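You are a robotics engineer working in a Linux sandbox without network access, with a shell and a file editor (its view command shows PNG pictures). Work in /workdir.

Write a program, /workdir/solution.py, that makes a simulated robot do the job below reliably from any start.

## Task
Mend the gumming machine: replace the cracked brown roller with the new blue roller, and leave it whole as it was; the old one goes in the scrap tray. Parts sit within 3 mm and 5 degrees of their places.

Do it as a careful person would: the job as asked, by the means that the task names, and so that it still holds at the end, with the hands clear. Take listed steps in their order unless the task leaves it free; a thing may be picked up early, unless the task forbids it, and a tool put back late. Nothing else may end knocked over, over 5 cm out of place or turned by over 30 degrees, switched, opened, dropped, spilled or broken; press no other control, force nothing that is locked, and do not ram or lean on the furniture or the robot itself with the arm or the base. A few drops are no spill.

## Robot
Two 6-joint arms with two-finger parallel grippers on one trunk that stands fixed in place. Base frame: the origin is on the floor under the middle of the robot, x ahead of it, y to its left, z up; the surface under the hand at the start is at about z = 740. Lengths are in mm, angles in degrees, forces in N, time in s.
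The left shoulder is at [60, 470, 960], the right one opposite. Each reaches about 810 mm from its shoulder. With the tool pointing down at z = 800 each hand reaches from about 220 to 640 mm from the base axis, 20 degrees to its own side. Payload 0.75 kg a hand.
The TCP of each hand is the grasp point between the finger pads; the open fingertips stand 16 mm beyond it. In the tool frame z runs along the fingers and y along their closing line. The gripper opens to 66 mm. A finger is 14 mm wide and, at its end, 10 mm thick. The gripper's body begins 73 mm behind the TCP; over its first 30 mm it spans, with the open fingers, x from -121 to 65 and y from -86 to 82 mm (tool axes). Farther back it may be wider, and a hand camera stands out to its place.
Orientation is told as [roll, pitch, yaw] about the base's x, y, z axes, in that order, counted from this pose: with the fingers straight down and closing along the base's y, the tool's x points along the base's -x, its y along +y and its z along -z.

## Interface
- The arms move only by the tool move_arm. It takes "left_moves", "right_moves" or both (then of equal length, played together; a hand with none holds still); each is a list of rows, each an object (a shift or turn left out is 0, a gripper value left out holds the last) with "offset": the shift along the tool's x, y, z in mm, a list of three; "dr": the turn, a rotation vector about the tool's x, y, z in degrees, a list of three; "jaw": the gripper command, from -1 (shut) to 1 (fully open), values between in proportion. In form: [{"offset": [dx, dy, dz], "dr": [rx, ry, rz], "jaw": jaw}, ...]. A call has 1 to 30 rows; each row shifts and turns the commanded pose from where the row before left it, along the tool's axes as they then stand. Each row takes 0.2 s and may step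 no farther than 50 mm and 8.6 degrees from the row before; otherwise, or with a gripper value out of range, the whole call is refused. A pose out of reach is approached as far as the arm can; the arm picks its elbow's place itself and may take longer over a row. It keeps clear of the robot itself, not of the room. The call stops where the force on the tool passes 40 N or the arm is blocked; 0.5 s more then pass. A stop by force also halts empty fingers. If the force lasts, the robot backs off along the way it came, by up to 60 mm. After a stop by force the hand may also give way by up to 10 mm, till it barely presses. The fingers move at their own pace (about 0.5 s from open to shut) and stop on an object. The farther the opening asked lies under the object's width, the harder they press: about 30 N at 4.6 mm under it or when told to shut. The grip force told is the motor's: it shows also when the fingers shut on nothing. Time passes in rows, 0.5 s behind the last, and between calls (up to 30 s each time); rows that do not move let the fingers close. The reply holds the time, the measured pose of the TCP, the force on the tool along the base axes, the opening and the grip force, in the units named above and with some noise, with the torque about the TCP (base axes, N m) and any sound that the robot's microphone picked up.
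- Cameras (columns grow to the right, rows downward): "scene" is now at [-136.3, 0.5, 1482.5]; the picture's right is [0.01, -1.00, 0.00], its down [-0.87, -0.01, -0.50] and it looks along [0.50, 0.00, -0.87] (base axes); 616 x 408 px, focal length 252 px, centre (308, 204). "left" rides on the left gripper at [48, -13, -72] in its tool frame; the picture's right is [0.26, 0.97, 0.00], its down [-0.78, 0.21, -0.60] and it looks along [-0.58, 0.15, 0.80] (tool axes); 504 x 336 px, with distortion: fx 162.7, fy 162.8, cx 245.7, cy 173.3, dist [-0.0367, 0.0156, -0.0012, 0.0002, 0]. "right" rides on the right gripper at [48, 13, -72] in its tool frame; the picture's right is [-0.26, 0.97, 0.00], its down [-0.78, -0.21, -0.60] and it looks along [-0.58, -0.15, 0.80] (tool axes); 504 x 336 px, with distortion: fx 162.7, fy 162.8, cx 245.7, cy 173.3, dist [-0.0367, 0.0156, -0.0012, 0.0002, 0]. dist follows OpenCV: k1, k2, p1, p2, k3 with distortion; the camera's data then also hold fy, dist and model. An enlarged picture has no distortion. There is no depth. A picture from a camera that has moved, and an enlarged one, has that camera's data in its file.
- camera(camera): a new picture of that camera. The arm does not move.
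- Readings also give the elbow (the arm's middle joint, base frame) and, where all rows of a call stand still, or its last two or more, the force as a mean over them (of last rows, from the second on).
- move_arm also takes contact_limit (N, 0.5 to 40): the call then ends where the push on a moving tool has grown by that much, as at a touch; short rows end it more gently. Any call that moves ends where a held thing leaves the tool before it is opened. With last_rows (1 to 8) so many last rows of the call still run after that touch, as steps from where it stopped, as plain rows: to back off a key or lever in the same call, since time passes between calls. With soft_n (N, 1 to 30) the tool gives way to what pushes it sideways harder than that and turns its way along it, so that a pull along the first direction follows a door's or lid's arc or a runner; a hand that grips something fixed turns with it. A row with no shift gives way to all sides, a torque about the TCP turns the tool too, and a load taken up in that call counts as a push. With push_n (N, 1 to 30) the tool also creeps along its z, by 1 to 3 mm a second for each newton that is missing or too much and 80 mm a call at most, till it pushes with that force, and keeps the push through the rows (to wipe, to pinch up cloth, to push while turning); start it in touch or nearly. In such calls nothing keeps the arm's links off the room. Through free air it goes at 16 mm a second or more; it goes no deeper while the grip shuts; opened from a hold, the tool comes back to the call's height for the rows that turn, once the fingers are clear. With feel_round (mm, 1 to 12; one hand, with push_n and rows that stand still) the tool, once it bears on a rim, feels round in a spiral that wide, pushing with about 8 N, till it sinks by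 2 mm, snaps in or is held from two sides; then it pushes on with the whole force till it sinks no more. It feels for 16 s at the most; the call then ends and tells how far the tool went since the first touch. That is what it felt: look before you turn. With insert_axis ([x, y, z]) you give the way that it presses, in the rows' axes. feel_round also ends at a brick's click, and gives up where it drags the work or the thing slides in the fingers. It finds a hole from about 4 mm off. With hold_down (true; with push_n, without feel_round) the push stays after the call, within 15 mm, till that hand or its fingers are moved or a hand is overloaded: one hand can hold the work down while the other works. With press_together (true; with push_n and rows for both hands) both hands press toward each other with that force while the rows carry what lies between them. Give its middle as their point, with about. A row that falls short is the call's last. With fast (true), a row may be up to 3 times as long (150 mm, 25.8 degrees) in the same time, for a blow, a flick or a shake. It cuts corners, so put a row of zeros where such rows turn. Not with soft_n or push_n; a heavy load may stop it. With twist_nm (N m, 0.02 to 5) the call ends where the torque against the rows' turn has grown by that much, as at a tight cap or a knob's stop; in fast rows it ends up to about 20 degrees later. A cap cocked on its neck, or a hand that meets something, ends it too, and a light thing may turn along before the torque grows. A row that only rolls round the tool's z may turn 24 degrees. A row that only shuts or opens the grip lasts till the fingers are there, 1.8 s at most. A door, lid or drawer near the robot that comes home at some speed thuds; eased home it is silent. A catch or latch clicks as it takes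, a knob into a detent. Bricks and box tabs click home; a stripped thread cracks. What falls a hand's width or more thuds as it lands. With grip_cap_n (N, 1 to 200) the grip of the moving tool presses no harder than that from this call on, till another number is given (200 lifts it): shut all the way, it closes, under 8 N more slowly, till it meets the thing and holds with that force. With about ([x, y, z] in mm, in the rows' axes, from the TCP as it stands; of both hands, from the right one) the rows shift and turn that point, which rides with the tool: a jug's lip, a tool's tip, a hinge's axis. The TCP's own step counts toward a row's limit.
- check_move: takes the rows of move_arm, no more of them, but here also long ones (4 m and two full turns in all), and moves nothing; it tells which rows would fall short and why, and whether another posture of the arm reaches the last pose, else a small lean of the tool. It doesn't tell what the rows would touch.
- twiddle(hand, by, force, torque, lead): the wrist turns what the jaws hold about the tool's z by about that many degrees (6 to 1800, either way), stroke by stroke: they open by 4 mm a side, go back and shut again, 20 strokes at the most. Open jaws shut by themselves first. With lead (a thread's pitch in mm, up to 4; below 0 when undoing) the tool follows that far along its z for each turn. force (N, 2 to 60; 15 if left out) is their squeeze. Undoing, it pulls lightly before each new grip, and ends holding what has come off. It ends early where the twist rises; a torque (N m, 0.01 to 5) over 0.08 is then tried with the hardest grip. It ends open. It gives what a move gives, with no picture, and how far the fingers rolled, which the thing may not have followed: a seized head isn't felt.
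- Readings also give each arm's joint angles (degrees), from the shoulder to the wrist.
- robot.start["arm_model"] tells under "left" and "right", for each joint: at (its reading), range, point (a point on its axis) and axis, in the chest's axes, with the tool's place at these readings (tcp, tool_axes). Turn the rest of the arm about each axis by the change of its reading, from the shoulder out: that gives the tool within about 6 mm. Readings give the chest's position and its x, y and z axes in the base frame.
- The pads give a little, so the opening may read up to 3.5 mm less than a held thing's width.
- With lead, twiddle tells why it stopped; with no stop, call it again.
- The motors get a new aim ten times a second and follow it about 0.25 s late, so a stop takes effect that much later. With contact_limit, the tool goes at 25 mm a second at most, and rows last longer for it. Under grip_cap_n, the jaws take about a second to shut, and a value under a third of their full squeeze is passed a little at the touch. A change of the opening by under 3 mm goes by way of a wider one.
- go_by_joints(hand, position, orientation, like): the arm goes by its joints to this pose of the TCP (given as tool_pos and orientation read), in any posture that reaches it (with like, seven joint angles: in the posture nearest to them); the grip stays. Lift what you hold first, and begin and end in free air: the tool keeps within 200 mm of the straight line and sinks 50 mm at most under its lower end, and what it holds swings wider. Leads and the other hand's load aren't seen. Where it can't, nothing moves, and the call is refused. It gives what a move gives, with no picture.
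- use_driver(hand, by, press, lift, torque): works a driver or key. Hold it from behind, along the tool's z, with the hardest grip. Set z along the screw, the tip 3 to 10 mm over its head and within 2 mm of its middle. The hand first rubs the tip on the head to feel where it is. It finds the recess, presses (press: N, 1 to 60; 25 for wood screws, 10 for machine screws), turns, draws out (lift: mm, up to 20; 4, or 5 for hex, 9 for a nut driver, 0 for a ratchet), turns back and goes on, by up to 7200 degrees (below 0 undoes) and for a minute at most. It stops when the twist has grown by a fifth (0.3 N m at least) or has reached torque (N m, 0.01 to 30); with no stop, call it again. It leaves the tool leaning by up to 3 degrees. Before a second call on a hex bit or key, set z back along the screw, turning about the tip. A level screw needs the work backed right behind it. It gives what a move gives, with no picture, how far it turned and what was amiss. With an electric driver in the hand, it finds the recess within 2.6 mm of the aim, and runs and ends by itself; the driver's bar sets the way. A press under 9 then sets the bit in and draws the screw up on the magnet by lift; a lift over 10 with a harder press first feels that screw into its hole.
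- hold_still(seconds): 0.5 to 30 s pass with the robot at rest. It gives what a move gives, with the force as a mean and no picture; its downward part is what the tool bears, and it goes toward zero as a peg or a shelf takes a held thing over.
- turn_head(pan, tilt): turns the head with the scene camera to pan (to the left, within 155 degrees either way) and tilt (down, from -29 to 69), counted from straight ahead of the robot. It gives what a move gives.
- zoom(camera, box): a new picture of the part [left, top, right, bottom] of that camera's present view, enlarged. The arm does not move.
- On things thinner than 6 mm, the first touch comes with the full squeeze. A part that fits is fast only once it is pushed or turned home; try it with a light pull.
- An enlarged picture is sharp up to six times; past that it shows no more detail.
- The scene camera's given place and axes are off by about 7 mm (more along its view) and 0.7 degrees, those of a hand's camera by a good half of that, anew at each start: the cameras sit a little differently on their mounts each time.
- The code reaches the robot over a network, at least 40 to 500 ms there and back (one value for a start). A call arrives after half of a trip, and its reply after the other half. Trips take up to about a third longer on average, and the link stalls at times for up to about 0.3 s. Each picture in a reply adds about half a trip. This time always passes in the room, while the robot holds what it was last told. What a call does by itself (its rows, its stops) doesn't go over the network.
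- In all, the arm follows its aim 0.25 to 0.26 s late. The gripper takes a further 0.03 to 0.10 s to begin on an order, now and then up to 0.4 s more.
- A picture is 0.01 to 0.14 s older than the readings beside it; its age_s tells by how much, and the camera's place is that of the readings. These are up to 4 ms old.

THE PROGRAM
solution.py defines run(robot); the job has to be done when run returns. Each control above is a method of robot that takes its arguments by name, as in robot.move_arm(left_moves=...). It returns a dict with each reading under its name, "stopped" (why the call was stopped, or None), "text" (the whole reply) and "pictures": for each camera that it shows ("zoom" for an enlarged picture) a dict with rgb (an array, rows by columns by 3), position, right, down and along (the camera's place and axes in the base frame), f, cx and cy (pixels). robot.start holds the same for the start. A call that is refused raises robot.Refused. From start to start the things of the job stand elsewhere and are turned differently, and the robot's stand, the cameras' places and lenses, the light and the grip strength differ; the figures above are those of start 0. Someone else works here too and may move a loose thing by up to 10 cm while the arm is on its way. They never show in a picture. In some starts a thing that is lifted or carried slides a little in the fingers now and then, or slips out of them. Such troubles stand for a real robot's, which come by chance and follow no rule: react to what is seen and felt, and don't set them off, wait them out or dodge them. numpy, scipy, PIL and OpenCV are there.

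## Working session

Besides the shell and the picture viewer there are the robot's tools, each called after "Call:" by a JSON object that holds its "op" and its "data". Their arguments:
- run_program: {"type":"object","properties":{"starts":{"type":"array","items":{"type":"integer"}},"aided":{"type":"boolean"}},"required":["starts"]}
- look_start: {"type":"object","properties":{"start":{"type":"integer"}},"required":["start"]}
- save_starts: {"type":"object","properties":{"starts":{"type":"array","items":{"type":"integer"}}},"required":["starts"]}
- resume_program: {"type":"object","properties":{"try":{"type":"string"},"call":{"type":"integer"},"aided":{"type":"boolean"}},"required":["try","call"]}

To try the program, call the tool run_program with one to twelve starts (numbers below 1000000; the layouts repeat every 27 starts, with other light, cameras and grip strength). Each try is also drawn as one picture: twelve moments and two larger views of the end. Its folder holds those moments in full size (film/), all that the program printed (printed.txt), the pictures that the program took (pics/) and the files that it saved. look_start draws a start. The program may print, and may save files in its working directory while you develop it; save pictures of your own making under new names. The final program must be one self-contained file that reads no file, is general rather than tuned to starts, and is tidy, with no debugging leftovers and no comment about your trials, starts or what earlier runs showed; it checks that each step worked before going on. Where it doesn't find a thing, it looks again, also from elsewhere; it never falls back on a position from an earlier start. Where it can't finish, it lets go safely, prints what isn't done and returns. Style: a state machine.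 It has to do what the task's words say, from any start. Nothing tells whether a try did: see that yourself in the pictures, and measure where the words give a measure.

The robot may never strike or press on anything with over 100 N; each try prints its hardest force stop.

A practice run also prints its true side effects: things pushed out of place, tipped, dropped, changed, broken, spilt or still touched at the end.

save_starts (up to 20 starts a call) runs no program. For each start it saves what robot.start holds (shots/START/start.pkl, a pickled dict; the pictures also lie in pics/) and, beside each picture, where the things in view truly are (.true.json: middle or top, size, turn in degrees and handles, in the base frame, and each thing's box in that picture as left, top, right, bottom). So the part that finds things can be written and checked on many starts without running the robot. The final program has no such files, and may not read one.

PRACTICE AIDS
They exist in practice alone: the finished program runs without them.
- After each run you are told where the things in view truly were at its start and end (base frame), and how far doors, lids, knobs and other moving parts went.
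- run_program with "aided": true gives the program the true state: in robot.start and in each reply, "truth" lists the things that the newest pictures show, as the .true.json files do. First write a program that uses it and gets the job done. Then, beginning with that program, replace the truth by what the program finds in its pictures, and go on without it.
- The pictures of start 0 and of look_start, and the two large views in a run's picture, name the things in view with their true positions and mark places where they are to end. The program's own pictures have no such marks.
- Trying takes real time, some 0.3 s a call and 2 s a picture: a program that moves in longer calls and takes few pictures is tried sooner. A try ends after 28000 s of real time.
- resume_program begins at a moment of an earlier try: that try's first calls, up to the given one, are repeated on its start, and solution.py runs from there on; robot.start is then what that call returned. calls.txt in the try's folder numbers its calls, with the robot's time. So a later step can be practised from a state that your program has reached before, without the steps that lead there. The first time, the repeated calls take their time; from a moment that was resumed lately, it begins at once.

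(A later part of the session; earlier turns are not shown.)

```bash
cd /workdir/dev; cat p8_plan.py p9_job.py
```

```text
# ---------------------------------------------------------------- choosing hands, grips and places

CRUISE = BENCH + 190        # the tool's height when it goes across
MARGINS = (2, 4, 8, 12, 16)
Move = namedtuple('Move', 'cost name hand grip taken place')


def cruising(tools):
    return shifted(tools, Z * np.maximum(CRUISE - tools[..., 2, 3:], 0))


def grip_on(lean, slide, dip):
    """The tool's pose on a part: closing along the part's x, leaning along its y, the fingertips so far past its middle."""
    R = turn(X * lean) @ turn(Z * 90) @ POINTING_DOWN
    return pose((0, slide - (R @ (3, 0, 8))[1], -dip - min((R @ (x, 0, 15.7))[2] for x in (-2, 8))), R)


def turns_about(rolls):
    """Poses turned end for end and rolled, each with its cost."""
    return [(pose(R=turn(Y * roll) @ turn(Z * flip)), 0.05 * abs(roll)) for roll in rolls for flip in (0, 180)]


def grips_for(name):
    """The grips on a part and the turns that leave it the same, each with their costs."""
    part, leans = PARTS[name], (-8, 0, 8, 16, 23, 30, 37)
    if part.kind == 'cap':
        grips = [(T @ grip_on(lean, 0, 0), 0.04 * abs(lean - 8)) for lean in leans for T, _ in turns_about([0])]
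        return grips, [(np.eye(4), 0.0)]
    grips = [(grip_on(lean, slide, dip), 0.04 * abs(lean - 8) + (slide / 30) ** 2 * (part.weight + 0.5) + 0.25 * (16 - dip))
             for lean in leans for slide in (0, -12, 12, -25, 25, -40, 40) for dip in ((6.5,) if part.kind == 'pipe' else (16, 11))]
    turns = turns_about((0, -12, 12, -24, 24))
    if part.kind == 'pipe':
        return [(T @ grip, cost + 2 * extra) for grip, cost in grips for T, extra in turns], [(np.eye(4), 0.0)]
    return grips, turns


def open_width(name):
    return min(PARTS[name].width + 20, 66)


def gripper_points(sign, shut, opened):
    """Points on the fingertips, on the rest of the fingers and on the gripper's body."""
    def fingers(z, x0, x1, inner, outer):
        return grid((x0, x1), np.outer(BOTH, (shut / 2 + inner, opened / 2 + outer)).ravel(), [z])
    tips = np.vstack([fingers(15.7, -2, 8, 0, 5), fingers(2, -7, 11, 0, 10)])
    shanks = np.vstack([fingers(-14, -13, 14, 3, 15), fingers(-34, -17, 18, 6, 26), fingers(-54, -22, 22, 9, 39)])
    body = np.vstack([grid((-28, -9, 9, 28), np.linspace(-86, 86, 11), [-73]), grid((-28, 28), (-86, 0, 86), [-102]),
                      grid(np.linspace(-121, -45, 6), (-24, -8, 8, 24), [-80]), grid([-121], (-24, 24), [-135]),
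                      grid((42, 66), (sign * 13 - 11, sign * 13 + 11), (-68, -90)), grid((-35, 35), (-35, 35), (-150, -220))])
    return tips, shanks, body


class Planner:
    """Finds ways to move one part among the other things, which are mapped as heights over the bench."""

    def __init__(self, world, name, poses):
        self.world, self.name, self.source = world, name, poses[name]
        self.heights = np.maximum(world.clutter, height_map({other: T for other, T in poses.items() if other != name}))
        self.widened = np.stack([cv2.dilate(self.heights, disc(margin)) for margin in MARGINS], -1)
        (self.grips, self.grip_costs), (self.turns, self.turn_costs) = [map(np.array, zip(*pairs)) for pairs in grips_for(name)]

    def clearance(self, points):
        return np.minimum(points[..., 2:] - BENCH - self.widened[cell_of(points)], MARGINS).max(-1)

    def crowding(self, hand, tools):
        """For each pose: how near the gripper comes to other things (inf if too near). Fingertips may graze the bench."""
        cost = np.zeros(len(tools))
        groups = gripper_points(hand.sign, PARTS[self.name].width, open_width(self.name))
        for points, raised, least, ample in zip(groups, (4, 0, 0), (3.5, 3.5, 6), (10, 12, 16)):
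            alive = np.isfinite(cost)
            placed = np.einsum('nij,pj->npi', tools[alive, :3, :3], points) + tools[alive, None, :3, 3] + Z * raised
            room = self.clearance(placed).min(1)
            cost[alive] += np.where(room < least, np.inf, 5 * ramp(room, ample, least) ** 2)
        return cost

    def costs(self, hand, poses, grips):
        """The cost of each pose of the part, turn of it and grip on it."""
        tools = poses[:, None, None] @ self.turns[:, None] @ grips
        cost = self.turn_costs[:, None] + np.maximum(hand.strain(tools), 0.5 * hand.strain(cruising(tools)))
        cost[np.isfinite(cost)] += self.crowding(hand, tools[np.isfinite(cost)])
        return cost

    def moves(self, source, places):
        """For each place, the best way to bring the part there from a pose."""
        best = [Move(np.inf, *[None] * 5)] * len(places)
        for hand in self.world.hands.values():
            taking = self.costs(hand, source[None], self.grips)[0] + self.grip_costs
            good = [j for j in np.argsort(taking.min(0))[:600 // len(self.turns) // 3] if np.isfinite(taking[:, j]).any()]
            if good:
                for k, cost in enumerate(self.costs(hand, places, self.grips[good]) + taking.min(0)[good]):
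                    turned, j = np.unravel_index(np.argmin(cost), cost.shape)
                    if cost[turned, j] < best[k].cost:
                        best[k] = Move(cost[turned, j], self.name, hand, self.grips[good[j]],
                                       self.turns[np.argmin(taking[:, good[j]])], places[k] @ self.turns[turned])
        return best

    def spots(self):
        """Places to lay the part down for a while, and their costs."""
        part, world = PARTS[self.name], self.world
        half = SHAPES[self.name].corners.max(0)
        outline = grid((-half[0], half[0]), np.linspace(-half[1], half[1], 3 + int(half[1] // 10)), [0])
        space = ndimage.distance_transform_edt((world.bench > 0) & (self.heights == 0)) * CELL
        middles = apply(world.poses['machine'], grid(np.arange(-210, 40, 10), np.arange(-340, 341, 15), [part.foot]))
        poses, costs = [], []
        for yaw in np.arange(-90, 90, 10) if part.kind != 'cap' else np.arange(-90, 90, 30):
            margin = space[cell_of(middles[:, None] + outline @ turn(Z * yaw).T)].min(1)
            cost = 5 * ramp(margin, 36, 6) ** 2 + 0.01 * abs(yaw) + 0.004 * np.abs(middles[:, 1] - world.poses['machine'][1, 3])
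            poses += [flat(*middle, yaw) for middle in middles[margin > 6]]
            costs += list(cost[margin > 6] + 6 * (part.kind == 'roller'))
        if part.kind == 'roller' and 'rest' in world.poses:
            for x in NOTCHES:
                T = world.poses['rest'] @ pose((x, 0, 3 + 1.5 * part.foot))
                if self.widened[cell_of(apply(T, grid((-10, 10), np.linspace(-115, 115, 24), [0])))].max() < 23:
                    poses, costs = [*poses, T], [*costs, 0.0]
        order = np.argsort(costs)
        order = order[np.unique(np.rint(np.linspace(0, 1, 250) ** 2 * (len(order) - 1)).astype(int))] if len(order) else order
        return np.array(poses).reshape(-1, 4, 4)[order], np.array(costs)[order]

    def straight_to(self, place):
        move = self.moves(self.source, place[None])[0]
        return move if move.hand else None

    def parking(self, goal):
        """The best move to a spot from which the part can later be brought to its goal."""
        spots, costs = self.spots()
        moves = self.moves(self.source, spots)
        costs = costs + [move.cost for move in moves]
        onward = np.flatnonzero(np.isfinite(costs))
        costs[onward] += [0.5 * move.cost for move in self.moves(goal, spots[onward])]
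        return moves[np.argmin(costs)]._replace(cost=costs.min()) if np.isfinite(costs).any() else None

    def with_grip(self, hand, places, costs=0.0):
        """The best of some places for the part as the hand now holds it, turned as suits the hand, or None."""
        cost = self.costs(hand, places, inv(hand.grip)[None])[..., 0] + np.reshape(costs, (-1, 1))
        if not np.isfinite(cost).any():
            return None
        place, turned = np.unravel_index(np.argmin(cost), cost.shape)
        return places[place] @ self.turns[turned]


# ---------------------------------------------------------------- the job

ORDER = ('brown roller', 'blue roller', 'steel roller', 'pipe', 'left cap', 'right cap')
LOOSE_SPREADS = {'roller': (3, 3, 3, 3, 0, 2), 'pipe': (3, 3, 0.5, 0.3, 0, 2), 'cap': (3, 3, 0.5, 0, 0, 6)}
HELD_SPREADS = {'roller': (0.3, 2, 1.5, 2.5, 0, 0.3), 'pipe': (0.3, 2, 1.5, 2.5, 1, 0.3), 'cap': (0.4, 1.5, 1.5, 3, 0.7, 0.7)}
SEATED_SPREADS = {'roller': (0, 2, 3, 1, 0, 0), 'pipe': (0, 1, 3, 1, 0, 0), 'cap': (0.5, 1.5, 2.5, 2, 2, 2)}


class Job:
    """A state machine: each state is a method that does one step, checks it and returns the next state."""

    def __init__(self, robot):
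        self.robot = robot
        self.hands = {side: Hand(robot, side) for side in ('left', 'right')}
        self.world = World(robot, self.hands)
        self.move, self.setbacks, self.tries, self.unchecked = None, 0, 0, set()

    def run(self):
        state = self.prepare
        while state:
            try:
                state = state()
            except (Setback, self.robot.Refused) as trouble:
                print(f'{state.__name__}: {trouble}')
                self.setbacks += 1
                state = None if state == self.give_up else self.recover if self.setbacks < 20 else self.give_up

    # ------------------------------------------------------------ helpers

    def withdraw(self, hand):
        """Takes a hand up and out of the scene camera's way."""
        home = pose((240, -hand.sign * 470, 1060), POINTING_DOWN)
        if np.linalg.norm(hand.tool[:3, 3] - home[:3, 3]) > 40:
            above = cruising(hand.tool)
            hand.go(above, *hand.swing(above, home), pace=45)

    def goal(self, name):
        if name == 'brown roller':
            return self.world.poses['tray'] @ pose(Z * (4 + PARTS[name].foot))
        return self.world.seat(name)

    def done(self, name):
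        if name not in self.world.poses:
            return False
        if name == 'brown roller':
            return 'tray' in self.world.poses and self.world.in_tray(name)
        distance, angle = self.world.off_seat(name)
        return distance < 2.3 and angle < 3.5

    def holding(self, hand):
        return hand.held is not None and abs(hand.opening + 1 - PARTS[hand.held].width) < 4.5

    def check_hold(self):
        if not self.holding(self.move.hand):
            raise Setback(f'the {self.move.name} is no longer between the fingers')

    def above_place(self, height):
        return shifted(self.move.place @ inv(self.move.hand.grip), Z * height)

    def entry_height(self):
        """How far over its seat a part hangs just clear of the posts."""
        part = PARTS[self.move.name]
        return POST_TOP + 3 + {'roller': 8, 'pipe': 9, 'cap': 12}[part.kind] - part.seat[2, 3]

    def look_at_load(self, from_afar):
        name = self.move.name
        self.check_hold()
        support = self.world.look(self.move.hand, name, HELD_SPREADS[PARTS[name].kind], from_afar)
        self.world.now()
        return support

    # ------------------------------------------------------------ states

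    def prepare(self):
        for hand in self.hands.values():
            self.withdraw(hand)
        for pan, tilt in ((0, 50), (-12, 44), (12, 56)):
            self.world.turn_head(pan, tilt)
            if 'machine' in self.world.poses or self.world.find_machine():
                return self.calibrate
        print("The gumming machine isn't to be seen.")
        return self.give_up

    def calibrate(self):
        """Each hand's camera looks at its own fingers, for its place on the hand, and at the machine, for the arm's errors."""
        world = self.world
        for hand in self.hands.values():
            for aside, height in ((190, 250), (150, 230), (230, 220)):
                if hand.calibrated:
                    break
                goal = world.poses['machine'] @ pose((-40, -hand.sign * aside, height), turn(Z * 90 * hand.sign) @ POINTING_DOWN)
                hand.go(*hand.swing(hand.tool, hand.within_reach(goal, 570)), opening=66)
                view = world.snap(hand.side, apply(hand.tool, grid((-14, 14), (-45, 45), (-10, 20))))
                tips = {side: finger_tip(side) for side in BOTH}
                fit = Fit([view], {str(s): tips[s] for s in BOTH}, [str(s) for s in BOTH],
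                          lambda x: {hand.side: step(x) @ hand.told_mount, **{str(s): pose(Y * s * hand.opening / 2) for s in BOTH}},
                          [4, 4, 4, 0.2, 0.2, 0.2])
                if fit.score > 0.4:
                    hand.mount = fit.frames[hand.side]
                    hand.calibrated = world.look(hand).get('machine', 0) > 0.45
            self.withdraw(hand)
            if not hand.calibrated:
                raise Setback(f"the {hand.side} camera doesn't make out its fingers and the machine")
        return self.survey

    def survey(self):
        """With the hands out of the way: are the things where they were left? If not, where?"""
        world = self.world
        for hand in self.hands.values():
            self.withdraw(hand)
        if self.unchecked:
            close = world.snap('scene', world.corners('machine'))
            for name in self.unchecked:
                if not world.confirm(name, world.poses[name], close, SEATED_SPREADS[PARTS[name].kind], 0.4):
                    del world.poses[name]
            self.unchecked = set()
        wide = world.snap('scene', WORK_AREA, 1)
        for name in ('tray', 'rest', *PARTS):
            if not world.in_machine(name) and not (name in world.poses and world.confirm(name, world.poses[name], wide, (2, 2, 0, 0, 0, 1.5), 0.4)):
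                world.find(name, wide)
        world.map_bench(wide)
        missing = [name for name in ('tray', *PARTS) if name not in world.poses]
        if missing:
            raise Setback('not found: ' + ', '.join(missing))
        return self.choose

    def choose(self):
        """The next part that isn't where it belongs goes there, once those that lie over it are laid aside."""
        world = self.world
        name = next((name for name in ORDER if not self.done(name)), None)
        if name is None:
            print('The machine is whole again with the blue roller in it, and the brown one is in the scrap tray.')
            return None
        over = [other for other in ORDER if world.in_machine(other) and PARTS[other].seat[2, 3] > PARTS[name].seat[2, 3]]
        if over and (name != 'brown roller' or world.in_machine(name)):
            self.move = self.plan_clearing(over)
        else:
            planner = Planner(world, name, world.poses)
            self.move = planner.straight_to(self.goal(name)) or planner.parking(self.goal(name))
        if self.move is None:
            raise Setback(f'no way is free to go on with the {name}')
        return self.reach

    def plan_clearing(self, names):
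        """Shares out the room among the parts that must come out, the biggest first. Returns the move of the topmost."""
        world, laid, move = self.world, {}, None
        for i, name in enumerate(names):
            poses = {n: T for n, T in {**world.poses, **laid}.items() if n not in names[i + 1:]}
            poses.update({name: world.poses[name]})
            move = Planner(world, name, poses).parking(world.seat(name))
            if move is None:
                return None
            laid[name] = move.place
        return move

    def reach(self):
        """Brings the open hand over the part, looking on the way."""
        name, hand, world = self.move.name, self.move.hand, self.world
        hold, planned = self.move.taken @ self.move.grip, world.poses[name]
        hand.go(*hand.swing(hand.tool, cruising(shifted(planned @ hold, Z * 60))), opening=66)
        spreads = None if world.in_machine(name) else np.array(LOOSE_SPREADS[PARTS[name].kind])
        for height in (70, 30, 28):
            before = inv(hand.tool) @ world.poses[name]
            hand.go_exactly(shifted(world.poses[name] @ hold, Z * height), 3, 2)
            before = inv(hand.tool) @ world.poses[name]
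            support = world.look(hand, name, spreads)
            if support.get(name, 0) < 0.3:
                raise Setback(f"the {name} isn't where it was")
            if height < 50 and np.linalg.norm(unstep(inv(before) @ inv(hand.tool) @ world.poses[name]) * LEVER) < 2.5:
                break
        return self.grasp

    def grasp(self):
        name, hand = self.move.name, self.move.hand
        tool = self.world.poses[name] @ self.move.taken @ self.move.grip
        hand.send([hand.aim], open_width(name))
        hand.go(shifted(tool, Z * 5), pace=10)
        hand.settle(hand.as_read(shifted(tool, Z * 5)), 1.5, 3)
        hand.creep(tool, 3, 5)
        hand.send([hand.aim] * 2, 0)
        held = inv(hand.tool) @ self.world.poses[name] @ self.move.taken
        planned = inv(self.move.grip)
        hand.held, hand.grip = name, pose(held[:3, 3] * (1, 0, 1) + planned[:3, 3] * Y, planned[:3, :3])
        hand.loads += 1
        if not self.holding(hand):
            raise Setback(f'the fingers missed the {name}')
        hand.lift = PARTS[name].weight
        return self.lift

    def lift(self):
        name, hand, world = self.move.name, self.move.hand, self.world
        world.now()
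        height = 12
        if world.in_machine(name):
            height = max(world.seat(name)[2, 3] + self.entry_height() - world.poses[name][2, 3], 0) + 3
        free = hand.creep(shifted(hand.tool, Z * height), 18)
        hand.lift = PARTS[name].weight
        if not free:
            raise Setback(f"the {name} doesn't come free")
        hand.go(cruising(shifted(hand.tool, Z * 10)), pace=20)
        self.check_hold()
        return self.carry

    def carry(self):
        name, hand, world = self.move.name, self.move.hand, self.world
        seating = np.linalg.norm(self.move.place[:3, 3] - world.seat(name)[:3, 3]) < 1
        above = self.above_place(self.entry_height() + 25 if seating else 55)
        hand.go(*hand.swing(hand.tool, cruising(above)), above, pace=28)
        support = self.look_at_load(seating)
        self.tries = 0
        return self.align if seating else self.lay

    def lay(self):
        """Sets the part down by feel."""
        hand = self.move.hand
        hand.go(self.above_place(10), pace=12)
        hand.settle(hand.as_read(self.above_place(10)), 2, 3)
        if hand.creep(self.above_place(-15), PARTS[self.move.name].weight + 1.5, 3):
            raise Setback(f'nothing bears the {self.move.name}')
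        return self.release

    def align(self):
        """Hangs the part just over the slots."""
        name, hand = self.move.name, self.move.hand
        half = 10 if PARTS[name].kind == 'cap' else 105
        ends = np.array([Y * half, Y * -half])
        allowed = {'roller': (2.2, 2, 3), 'pipe': (1.1, 1, 2.5), 'cap': (1, 1.4, 2.5)}[PARTS[name].kind]
        for _ in range(5):
            hand.go_exactly(self.above_place(self.entry_height()), 0.9, 6)
            self.look_at_load(True)
            misses = apply(inv(shifted(self.move.place, Z * self.entry_height())) @ self.world.poses[name], ends) - ends
            if np.all(np.abs(misses) < allowed):
                break
        return self.insert

    def insert(self):
        name, hand = self.move.name, self.move.hand
        part, entry = PARTS[name], self.entry_height()
        entered = hand.creep(self.above_place(entry - 8), part.weight + 2.5, 3)
        if entered and part.kind == 'cap':
            entered = hand.creep(self.above_place(-12), 22, 3, 'snap')
        elif entered:
            entered = hand.creep(self.above_place(7), part.weight + 6)
            if entered and part.kind == 'roller':
                hand.lift = part.weight
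                self.centre()
            entered = entered and not hand.creep(self.above_place(-8), part.weight + 3, 3)
        if entered:
            self.unchecked.add(name)
            return self.release
        self.tries += 1
        if self.tries > 5:
            raise Setback(f"the {name} doesn't go in")
        hand.lift = part.weight
        hand.creep(self.above_place(entry + 3), 15)
        hand.lift = part.weight
        self.look_at_load(True)
        return self.align

    def centre(self):
        """Evens out a roller's end play just over its seat."""
        hand = self.move.hand
        for _ in range(3):
            self.look_at_load(True)
            if abs((inv(self.move.place) @ self.world.poses[self.move.name])[1, 3]) < 0.9:
                break
            hand.settle(hand.as_read(self.above_place(7)), 0.9, 4)

    def release(self):
        name, hand, world = self.move.name, self.move.hand, self.world
        world.now()
        hand.lift = 0.0
        hand.relax()
        hand.send([hand.aim], open_width(name))
        hand.held = None
        hand.loads += 1
        if name not in self.unchecked:
            world.poses[name] = flat(*world.poses[name][:2, 3], self.move.place[2, 3], yaw_of(world.poses[name]))
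        elif PARTS[name].kind == 'roller':
            world.poses[name] = shifted(world.seat(name), Y * (world.poses[name][1, 3] - world.seat(name)[1, 3]))
        else:
            world.poses[name] = world.seat(name)
        hand.go(shifted(hand.tool, Z * 35), pace=10)
        return self.survey

    def recover(self):
        for hand in self.hands.values():
            if hand.held:
                return self.give_up
        return self.survey if all(hand.calibrated for hand in self.hands.values()) else self.prepare

    def give_up(self):
        print('Not done: ' + ', '.join(name for name in ORDER if not self.done(name)))
        return None


def run(robot):
    Job(robot).run()
```

```bash
cd /workdir/dev; cat devlog.py stop_choose.py fs.py maps.py util.py; ls ../runs ../runs/014_start2 | head -60
```

```text
import pickle, time, traceback, os
np.set_printoptions(precision=1, suppress=True, linewidth=220)
_L = open('log.txt', 'w'); _S = dict(n=0, truth={}, draws=0, t=0, log=[], views=[])
def note(*a): print(_S['n'], *a, file=_L, flush=True)
_print = print
class Logged:
    def __init__(s, robot): s.r, s.start, s.Refused = robot, robot.start, robot.Refused
    def __getattr__(s, name):
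        def call(**kw):
            r = getattr(s.r, name)(**kw); _S['n'] += 1
            _S['log'].append((name, kw, {k: v for k, v in r.items() if k not in ('pictures', 'text')}))
            if r.get('truth'): _S['truth'] = r['truth']
            if r.get('stopped'): note('STOP', r['stopped'])
            if r.get('heard'): note('HEARD', r['heard'])
            return r
        return call
def save_fit(fit, tag):
    n = 0; ids = []
    for v in fit.views:
        im = np.clip(v.rgb * [200, 185, 165], 0, 255).astype(np.uint8).copy()
        for e in getattr(fit, 'sets', []):
            if e.view is v:
                for i, (p, r) in enumerate(zip(e.pixel, e.run)):
                    good = fit.quality[n + i] > .12 and abs(fit.miss[n + i]) < 1.5
                    c = (0, 255, 0) if good else (0, 120, 255) if e.hidden[i] else (255, 0, 255)
                    a, b = (p - .25 * r) * 16, (p + .25 * r) * 16
                    cv2.line(im, tuple(a.astype(int)), tuple(b.astype(int)), c, 1, cv2.LINE_AA, 4)
                n += len(e.pixel)
        cv2.putText(im, tag, (4, 16), 0, .5, (255, 255, 0), 1)
        cv2.imwrite('fit%03d.jpg' % _S['draws'], im[..., ::-1]); ids.append(_S['draws']); _S['draws'] += 1
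    return ids
TRUE = {'blue roller': 'new blue roller', 'brown roller': 'cracked brown roller', 'steel roller': 'steel roller', 'pipe': 'gum pipe', 'left cap': 'keeper cap', 'right cap': 'keeper cap', 'tray': 'scrap tray', 'rest': 'roller rest'}
def vs_truth(name, T, M):
    ts = [t for t in _S['truth'] if t['name'] == TRUE.get(name)]
    if not ts or 'M' not in _S: return ''
    p = apply(inv(M), T[:3, 3]) + _S['M']
    t = min(ts, key=lambda t: np.linalg.norm(t['centre'] - p))
    if name == 'tray': return 'err%s' % np.r_[(p - t['centre'])[:2], wrap(yaw_of(T) - yaw_of(M) - t['yaw'], 180)]
    return 'err%s' % np.r_[p - t['centre'], wrap(yaw_of(T) - yaw_of(M) - 90 - t['yaw'], 180)]
_fit_init = Fit.__init__
def _init(self, *a, **k):
    t = time.process_time(); _fit_init(self, *a, **k)
    ids = save_fit(self, '%d %s %s' % (_S['n'], _S.get('state'), self.fitted[0]))
    n = self.fitted[0]
    note('  fit', ids, n, 'sc %.2f' % self.score, ' '.join('%s%.2f/%d' % (k[:3], v, self.count[k]) for k, v in self.support.items() if self.count[k] > 3), 'x', self.x,
         vs_truth(n, self.frames[n], self.frames['machine']) if 'machine' in self.frames else '', '%.1fs' % (time.process_time() - t))
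Fit.__init__ = _init
_nudge = Drive.nudge
def nudge(self, goal, share=0.7, gain=0.2):
    _nudge(self, goal, share, gain); J = _S['job']; M = inv(J.world.poses['machine'])
    T = M @ (self.tool @ self.grip if self.held else self.tool)
    note('   ', 'creep' if gain == 0 else 'nudge', T[:3, 3], 'miss', gap(goal, self.read), 'F', self.force, 'lift %.1f' % self.lift, 'op', self.opening)
Drive.nudge = nudge
def _wrap(name):
    f = getattr(Job, name)
    def g(self):
        _S['state'] = name; m = self.move
        note(name.upper(), (m.name, m.hand.side) if m and name not in ('survey', 'choose') else ''); t = time.process_time()
        try: r = f(self)
        except Setback as e: note('SETBACK', e); raise
        W = self.world; M = inv(W.poses['machine']) if 'machine' in W.poses else None
        if name == 'choose' and r and self.move:
            m = self.move; d = lambda T: np.r_[(M @ T)[:3, 3], yaw_of(T), np.degrees(np.arcsin((M @ T)[:2, 2]))]
            note(' move', m.name, m.hand.side, 'cost %.1f' % m.cost, 'take', d(W.poses[m.name] @ m.taken @ m.grip), 'put', d(m.place @ m.grip), '%.1fs' % (time.process_time() - t))
        if name == 'survey':
            for n, T in W.poses.items():
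                if n != 'machine': note('  pose', n, (M @ T)[:3, 3], '%.1f' % yaw_of(T), vs_truth(n, T, W.poses['machine']))
            _S.setdefault('maps', []).append((dict(W.poses), W.bench.copy(), W.clutter.astype(np.uint16)))
        if name in _S.get('stop', ()): return None
        return r
    g.__name__ = name; setattr(Job, name, g)
for _n in [n for n in 'prepare calibrate survey search choose reach grasp lift carry lay align insert release recover set_aside give_up'.split() if hasattr(Job, n)]: _wrap(_n)
def run(robot):
    for t in robot.start.get('truth', []):
        if t['name'] == 'steel roller': _S['M'] = np.array(t['centre']) - [0, 0, 79]
    J = _S['job'] = Job(Logged(robot))
    try: J.run()
    except Exception: note(traceback.format_exc()); print(traceback.format_exc()[-600:])
    finally:
        pickle.dump(dict(log=_S['log'], maps=_S.get('maps', [])[:1], faults={s: h.faults for s, h in J.hands.items()}), open('log.pkl', 'wb'))
        print('calls', _S['n'], 'cpu %.0f' % time.process_time())
_S['stop']=('choose',)
import sys,glob,cv2,numpy as np
from util import tile
run,start,cols,scale=int(sys.argv[1]),sys.argv[2],int(sys.argv[3]),float(sys.argv[4])
d=f'/workdir/runs/{run:03d}_start{start}'; ims=[]
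for a in sys.argv[5:]:
    if a[0]=='p': fs=glob.glob(f'{d}/pics/{int(a[1:]):03d}_*.png')
    elif '-' in a: fs=[f'{d}/fit{i:03d}.jpg' for i in range(int(a.split('-')[0]),int(a.split('-')[1])+1)]
    else: fs=[f'{d}/fit{int(a):03d}.jpg']
    for f in fs:
        im=cv2.imread(f)
        if im is None: continue
        im=cv2.resize(im[...,::-1],(int(504*scale),int(334*scale)),interpolation=cv2.INTER_AREA if scale<1 else cv2.INTER_CUBIC)
        cv2.putText(im,f.split('/')[-1][:6],(4,im.shape[0]-5),0,.45,(0,255,255),1); ims.append(im)
tile(ims,cols)
import sys,pickle,glob,numpy as np,cv2
from util import tile
for f in ('p1_geometry','p2_shapes','p3_models','p4_vision','p5_arm','p6_hand','p7_world','p8_plan'): exec(open(f'/workdir/dev/{f}.py').read())
def mapim(poses,bench,clutter,extra={}):
    im=np.zeros(bench.shape+(3,),np.uint8); im[bench>0]=(200,185,160); im[clutter>0]=(120,60,120); im[clutter>100]=(255,0,255)
    col=dict(green=(60,130,110),metal=(150,150,150),brown=(100,60,20),blue=(30,80,230),brass=(200,150,0),white=(255,255,255),red=(230,30,30),wood=(220,160,80),yellow=(240,210,0))
    for n,T in [*poses.items(),*extra.items()]:
        for s in SHAPES[n].solids:
            i,j=cell_of(apply(T,s.corners)); cv2.fillConvexPoly(im,cv2.convexHull(np.c_[j,i].astype(np.int32)),col[s.material])
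    return im[::-1,::-1].copy()
if __name__=='__main__':
    ims=[]
    for d in sorted(glob.glob(f'/workdir/runs/{int(sys.argv[1]):03d}_*')):
        m=pickle.load(open(d+'/log.pkl','rb'))['maps']
        if m: im=mapim(*m[0]); cv2.putText(im,d.split('_')[-1],(4,20),0,.6,(0,255,0),2); ims.append(im)
    tile(ims,int(sys.argv[2]))
import json, glob, numpy as np, cv2
from PIL import Image
def rundir(n, start=None):
    g = sorted(glob.glob(f'/workdir/runs/{n:03d}_*'))
    return g[0]
def load(n, i, name='*'):
    f = glob.glob(f'{rundir(n)}/pics/{i:03d}_{name}.png')[0]
    d = json.load(open(f[:-4] + '.json'))
    d = {k: (np.array(v) if isinstance(v, list) else v) for k, v in d.items()}
    d['rgb'] = np.array(Image.open(f).convert('RGB'))
    return d
def tile(ims, cols, out='/workdir/pics/sheet.png'):
    H = max(i.shape[0] for i in ims); W = max(i.shape[1] for i in ims)
    o = np.zeros((H * ((len(ims) + cols - 1) // cols), W * cols, 3), np.uint8)
    for k, i in enumerate(ims): o[k // cols * H:k // cols * H + i.shape[0], k % cols * W:k % cols * W + i.shape[1]] = i
    Image.fromarray(o).save(out)
def pics(run, start):
    d = glob.glob(f'/workdir/runs/{run:03d}_start{start}')[0]
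    out = []
    for f in sorted(glob.glob(d + '/pics/*.png')):
        p = {k: (np.array(v) if isinstance(v, list) else v) for k, v in json.load(open(f[:-4] + '.json')).items()}
        p['rgb'] = np.array(Image.open(f).convert('RGB')); p['file'] = f.split('/')[-1][:-4]
        out.append(p)
    return out
def truth(start):
    return {x['name']: x for x in json.load(open(f'/workdir/shots/{start % 27}/pics/000_scene.true.json'))['things']}
def draw(fit, k=0, up=1.0):
    n = 0
    for e in fit.sets:
        if e.view is fit.views[k]: break
        n += len(e.pixel)
    v = fit.views[k]
    im = np.clip(v.rgb * [200, 185, 165], 0, 255).astype(np.uint8)
    im = cv2.resize(im, None, fx=up, fy=up, interpolation=cv2.INTER_CUBIC)
    if not fit.sets or e.view is not v: return im
    for i, (p, r) in enumerate(zip(e.pixel, e.run)):
        good = fit.quality[n + i] > .12 and abs(fit.miss[n + i]) < 1.5
        c = (0, 255, 0) if good else (0, 120, 255) if e.hidden[i] else (255, 0, 255)
        a, b = ((p + .5 - .25 * r) * up - .5) * 16, ((p + .5 + .25 * r) * up - .5) * 16
        cv2.line(im, tuple(a.astype(int)), tuple(b.astype(int)), c, 1, cv2.LINE_AA, 4)
    return im
../runs:
002_start0
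003_start2
004_start2
005_start1
005_start10
005_start17
005_start18
005_start3
005_start6
005_start7
005_start9
006_start12
006_start2
007_start6
007_start7
008_start2
009_start2
009_start7
010_start2
011_start2
012_start2
013_start2
014_start2

../runs/014_start2:
calls.txt
film
film.png
fit000.jpg
fit001.jpg
fit002.jpg
fit003.jpg
fit004.jpg
fit005.jpg
fit006.jpg
fit007.jpg
fit008.jpg
fit009.jpg
fit010.jpg
fit011.jpg
fit012.jpg
fit013.jpg
fit014.jpg
fit015.jpg
fit016.jpg
fit017.jpg
fit018.jpg
fit019.jpg
fit020.jpg
fit021.jpg
fit022.jpg
fit023.jpg
fit024.jpg
fit025.jpg
fit026.jpg
fit027.jpg
fit028.jpg
fit029.jpg
fit030.jpg
```

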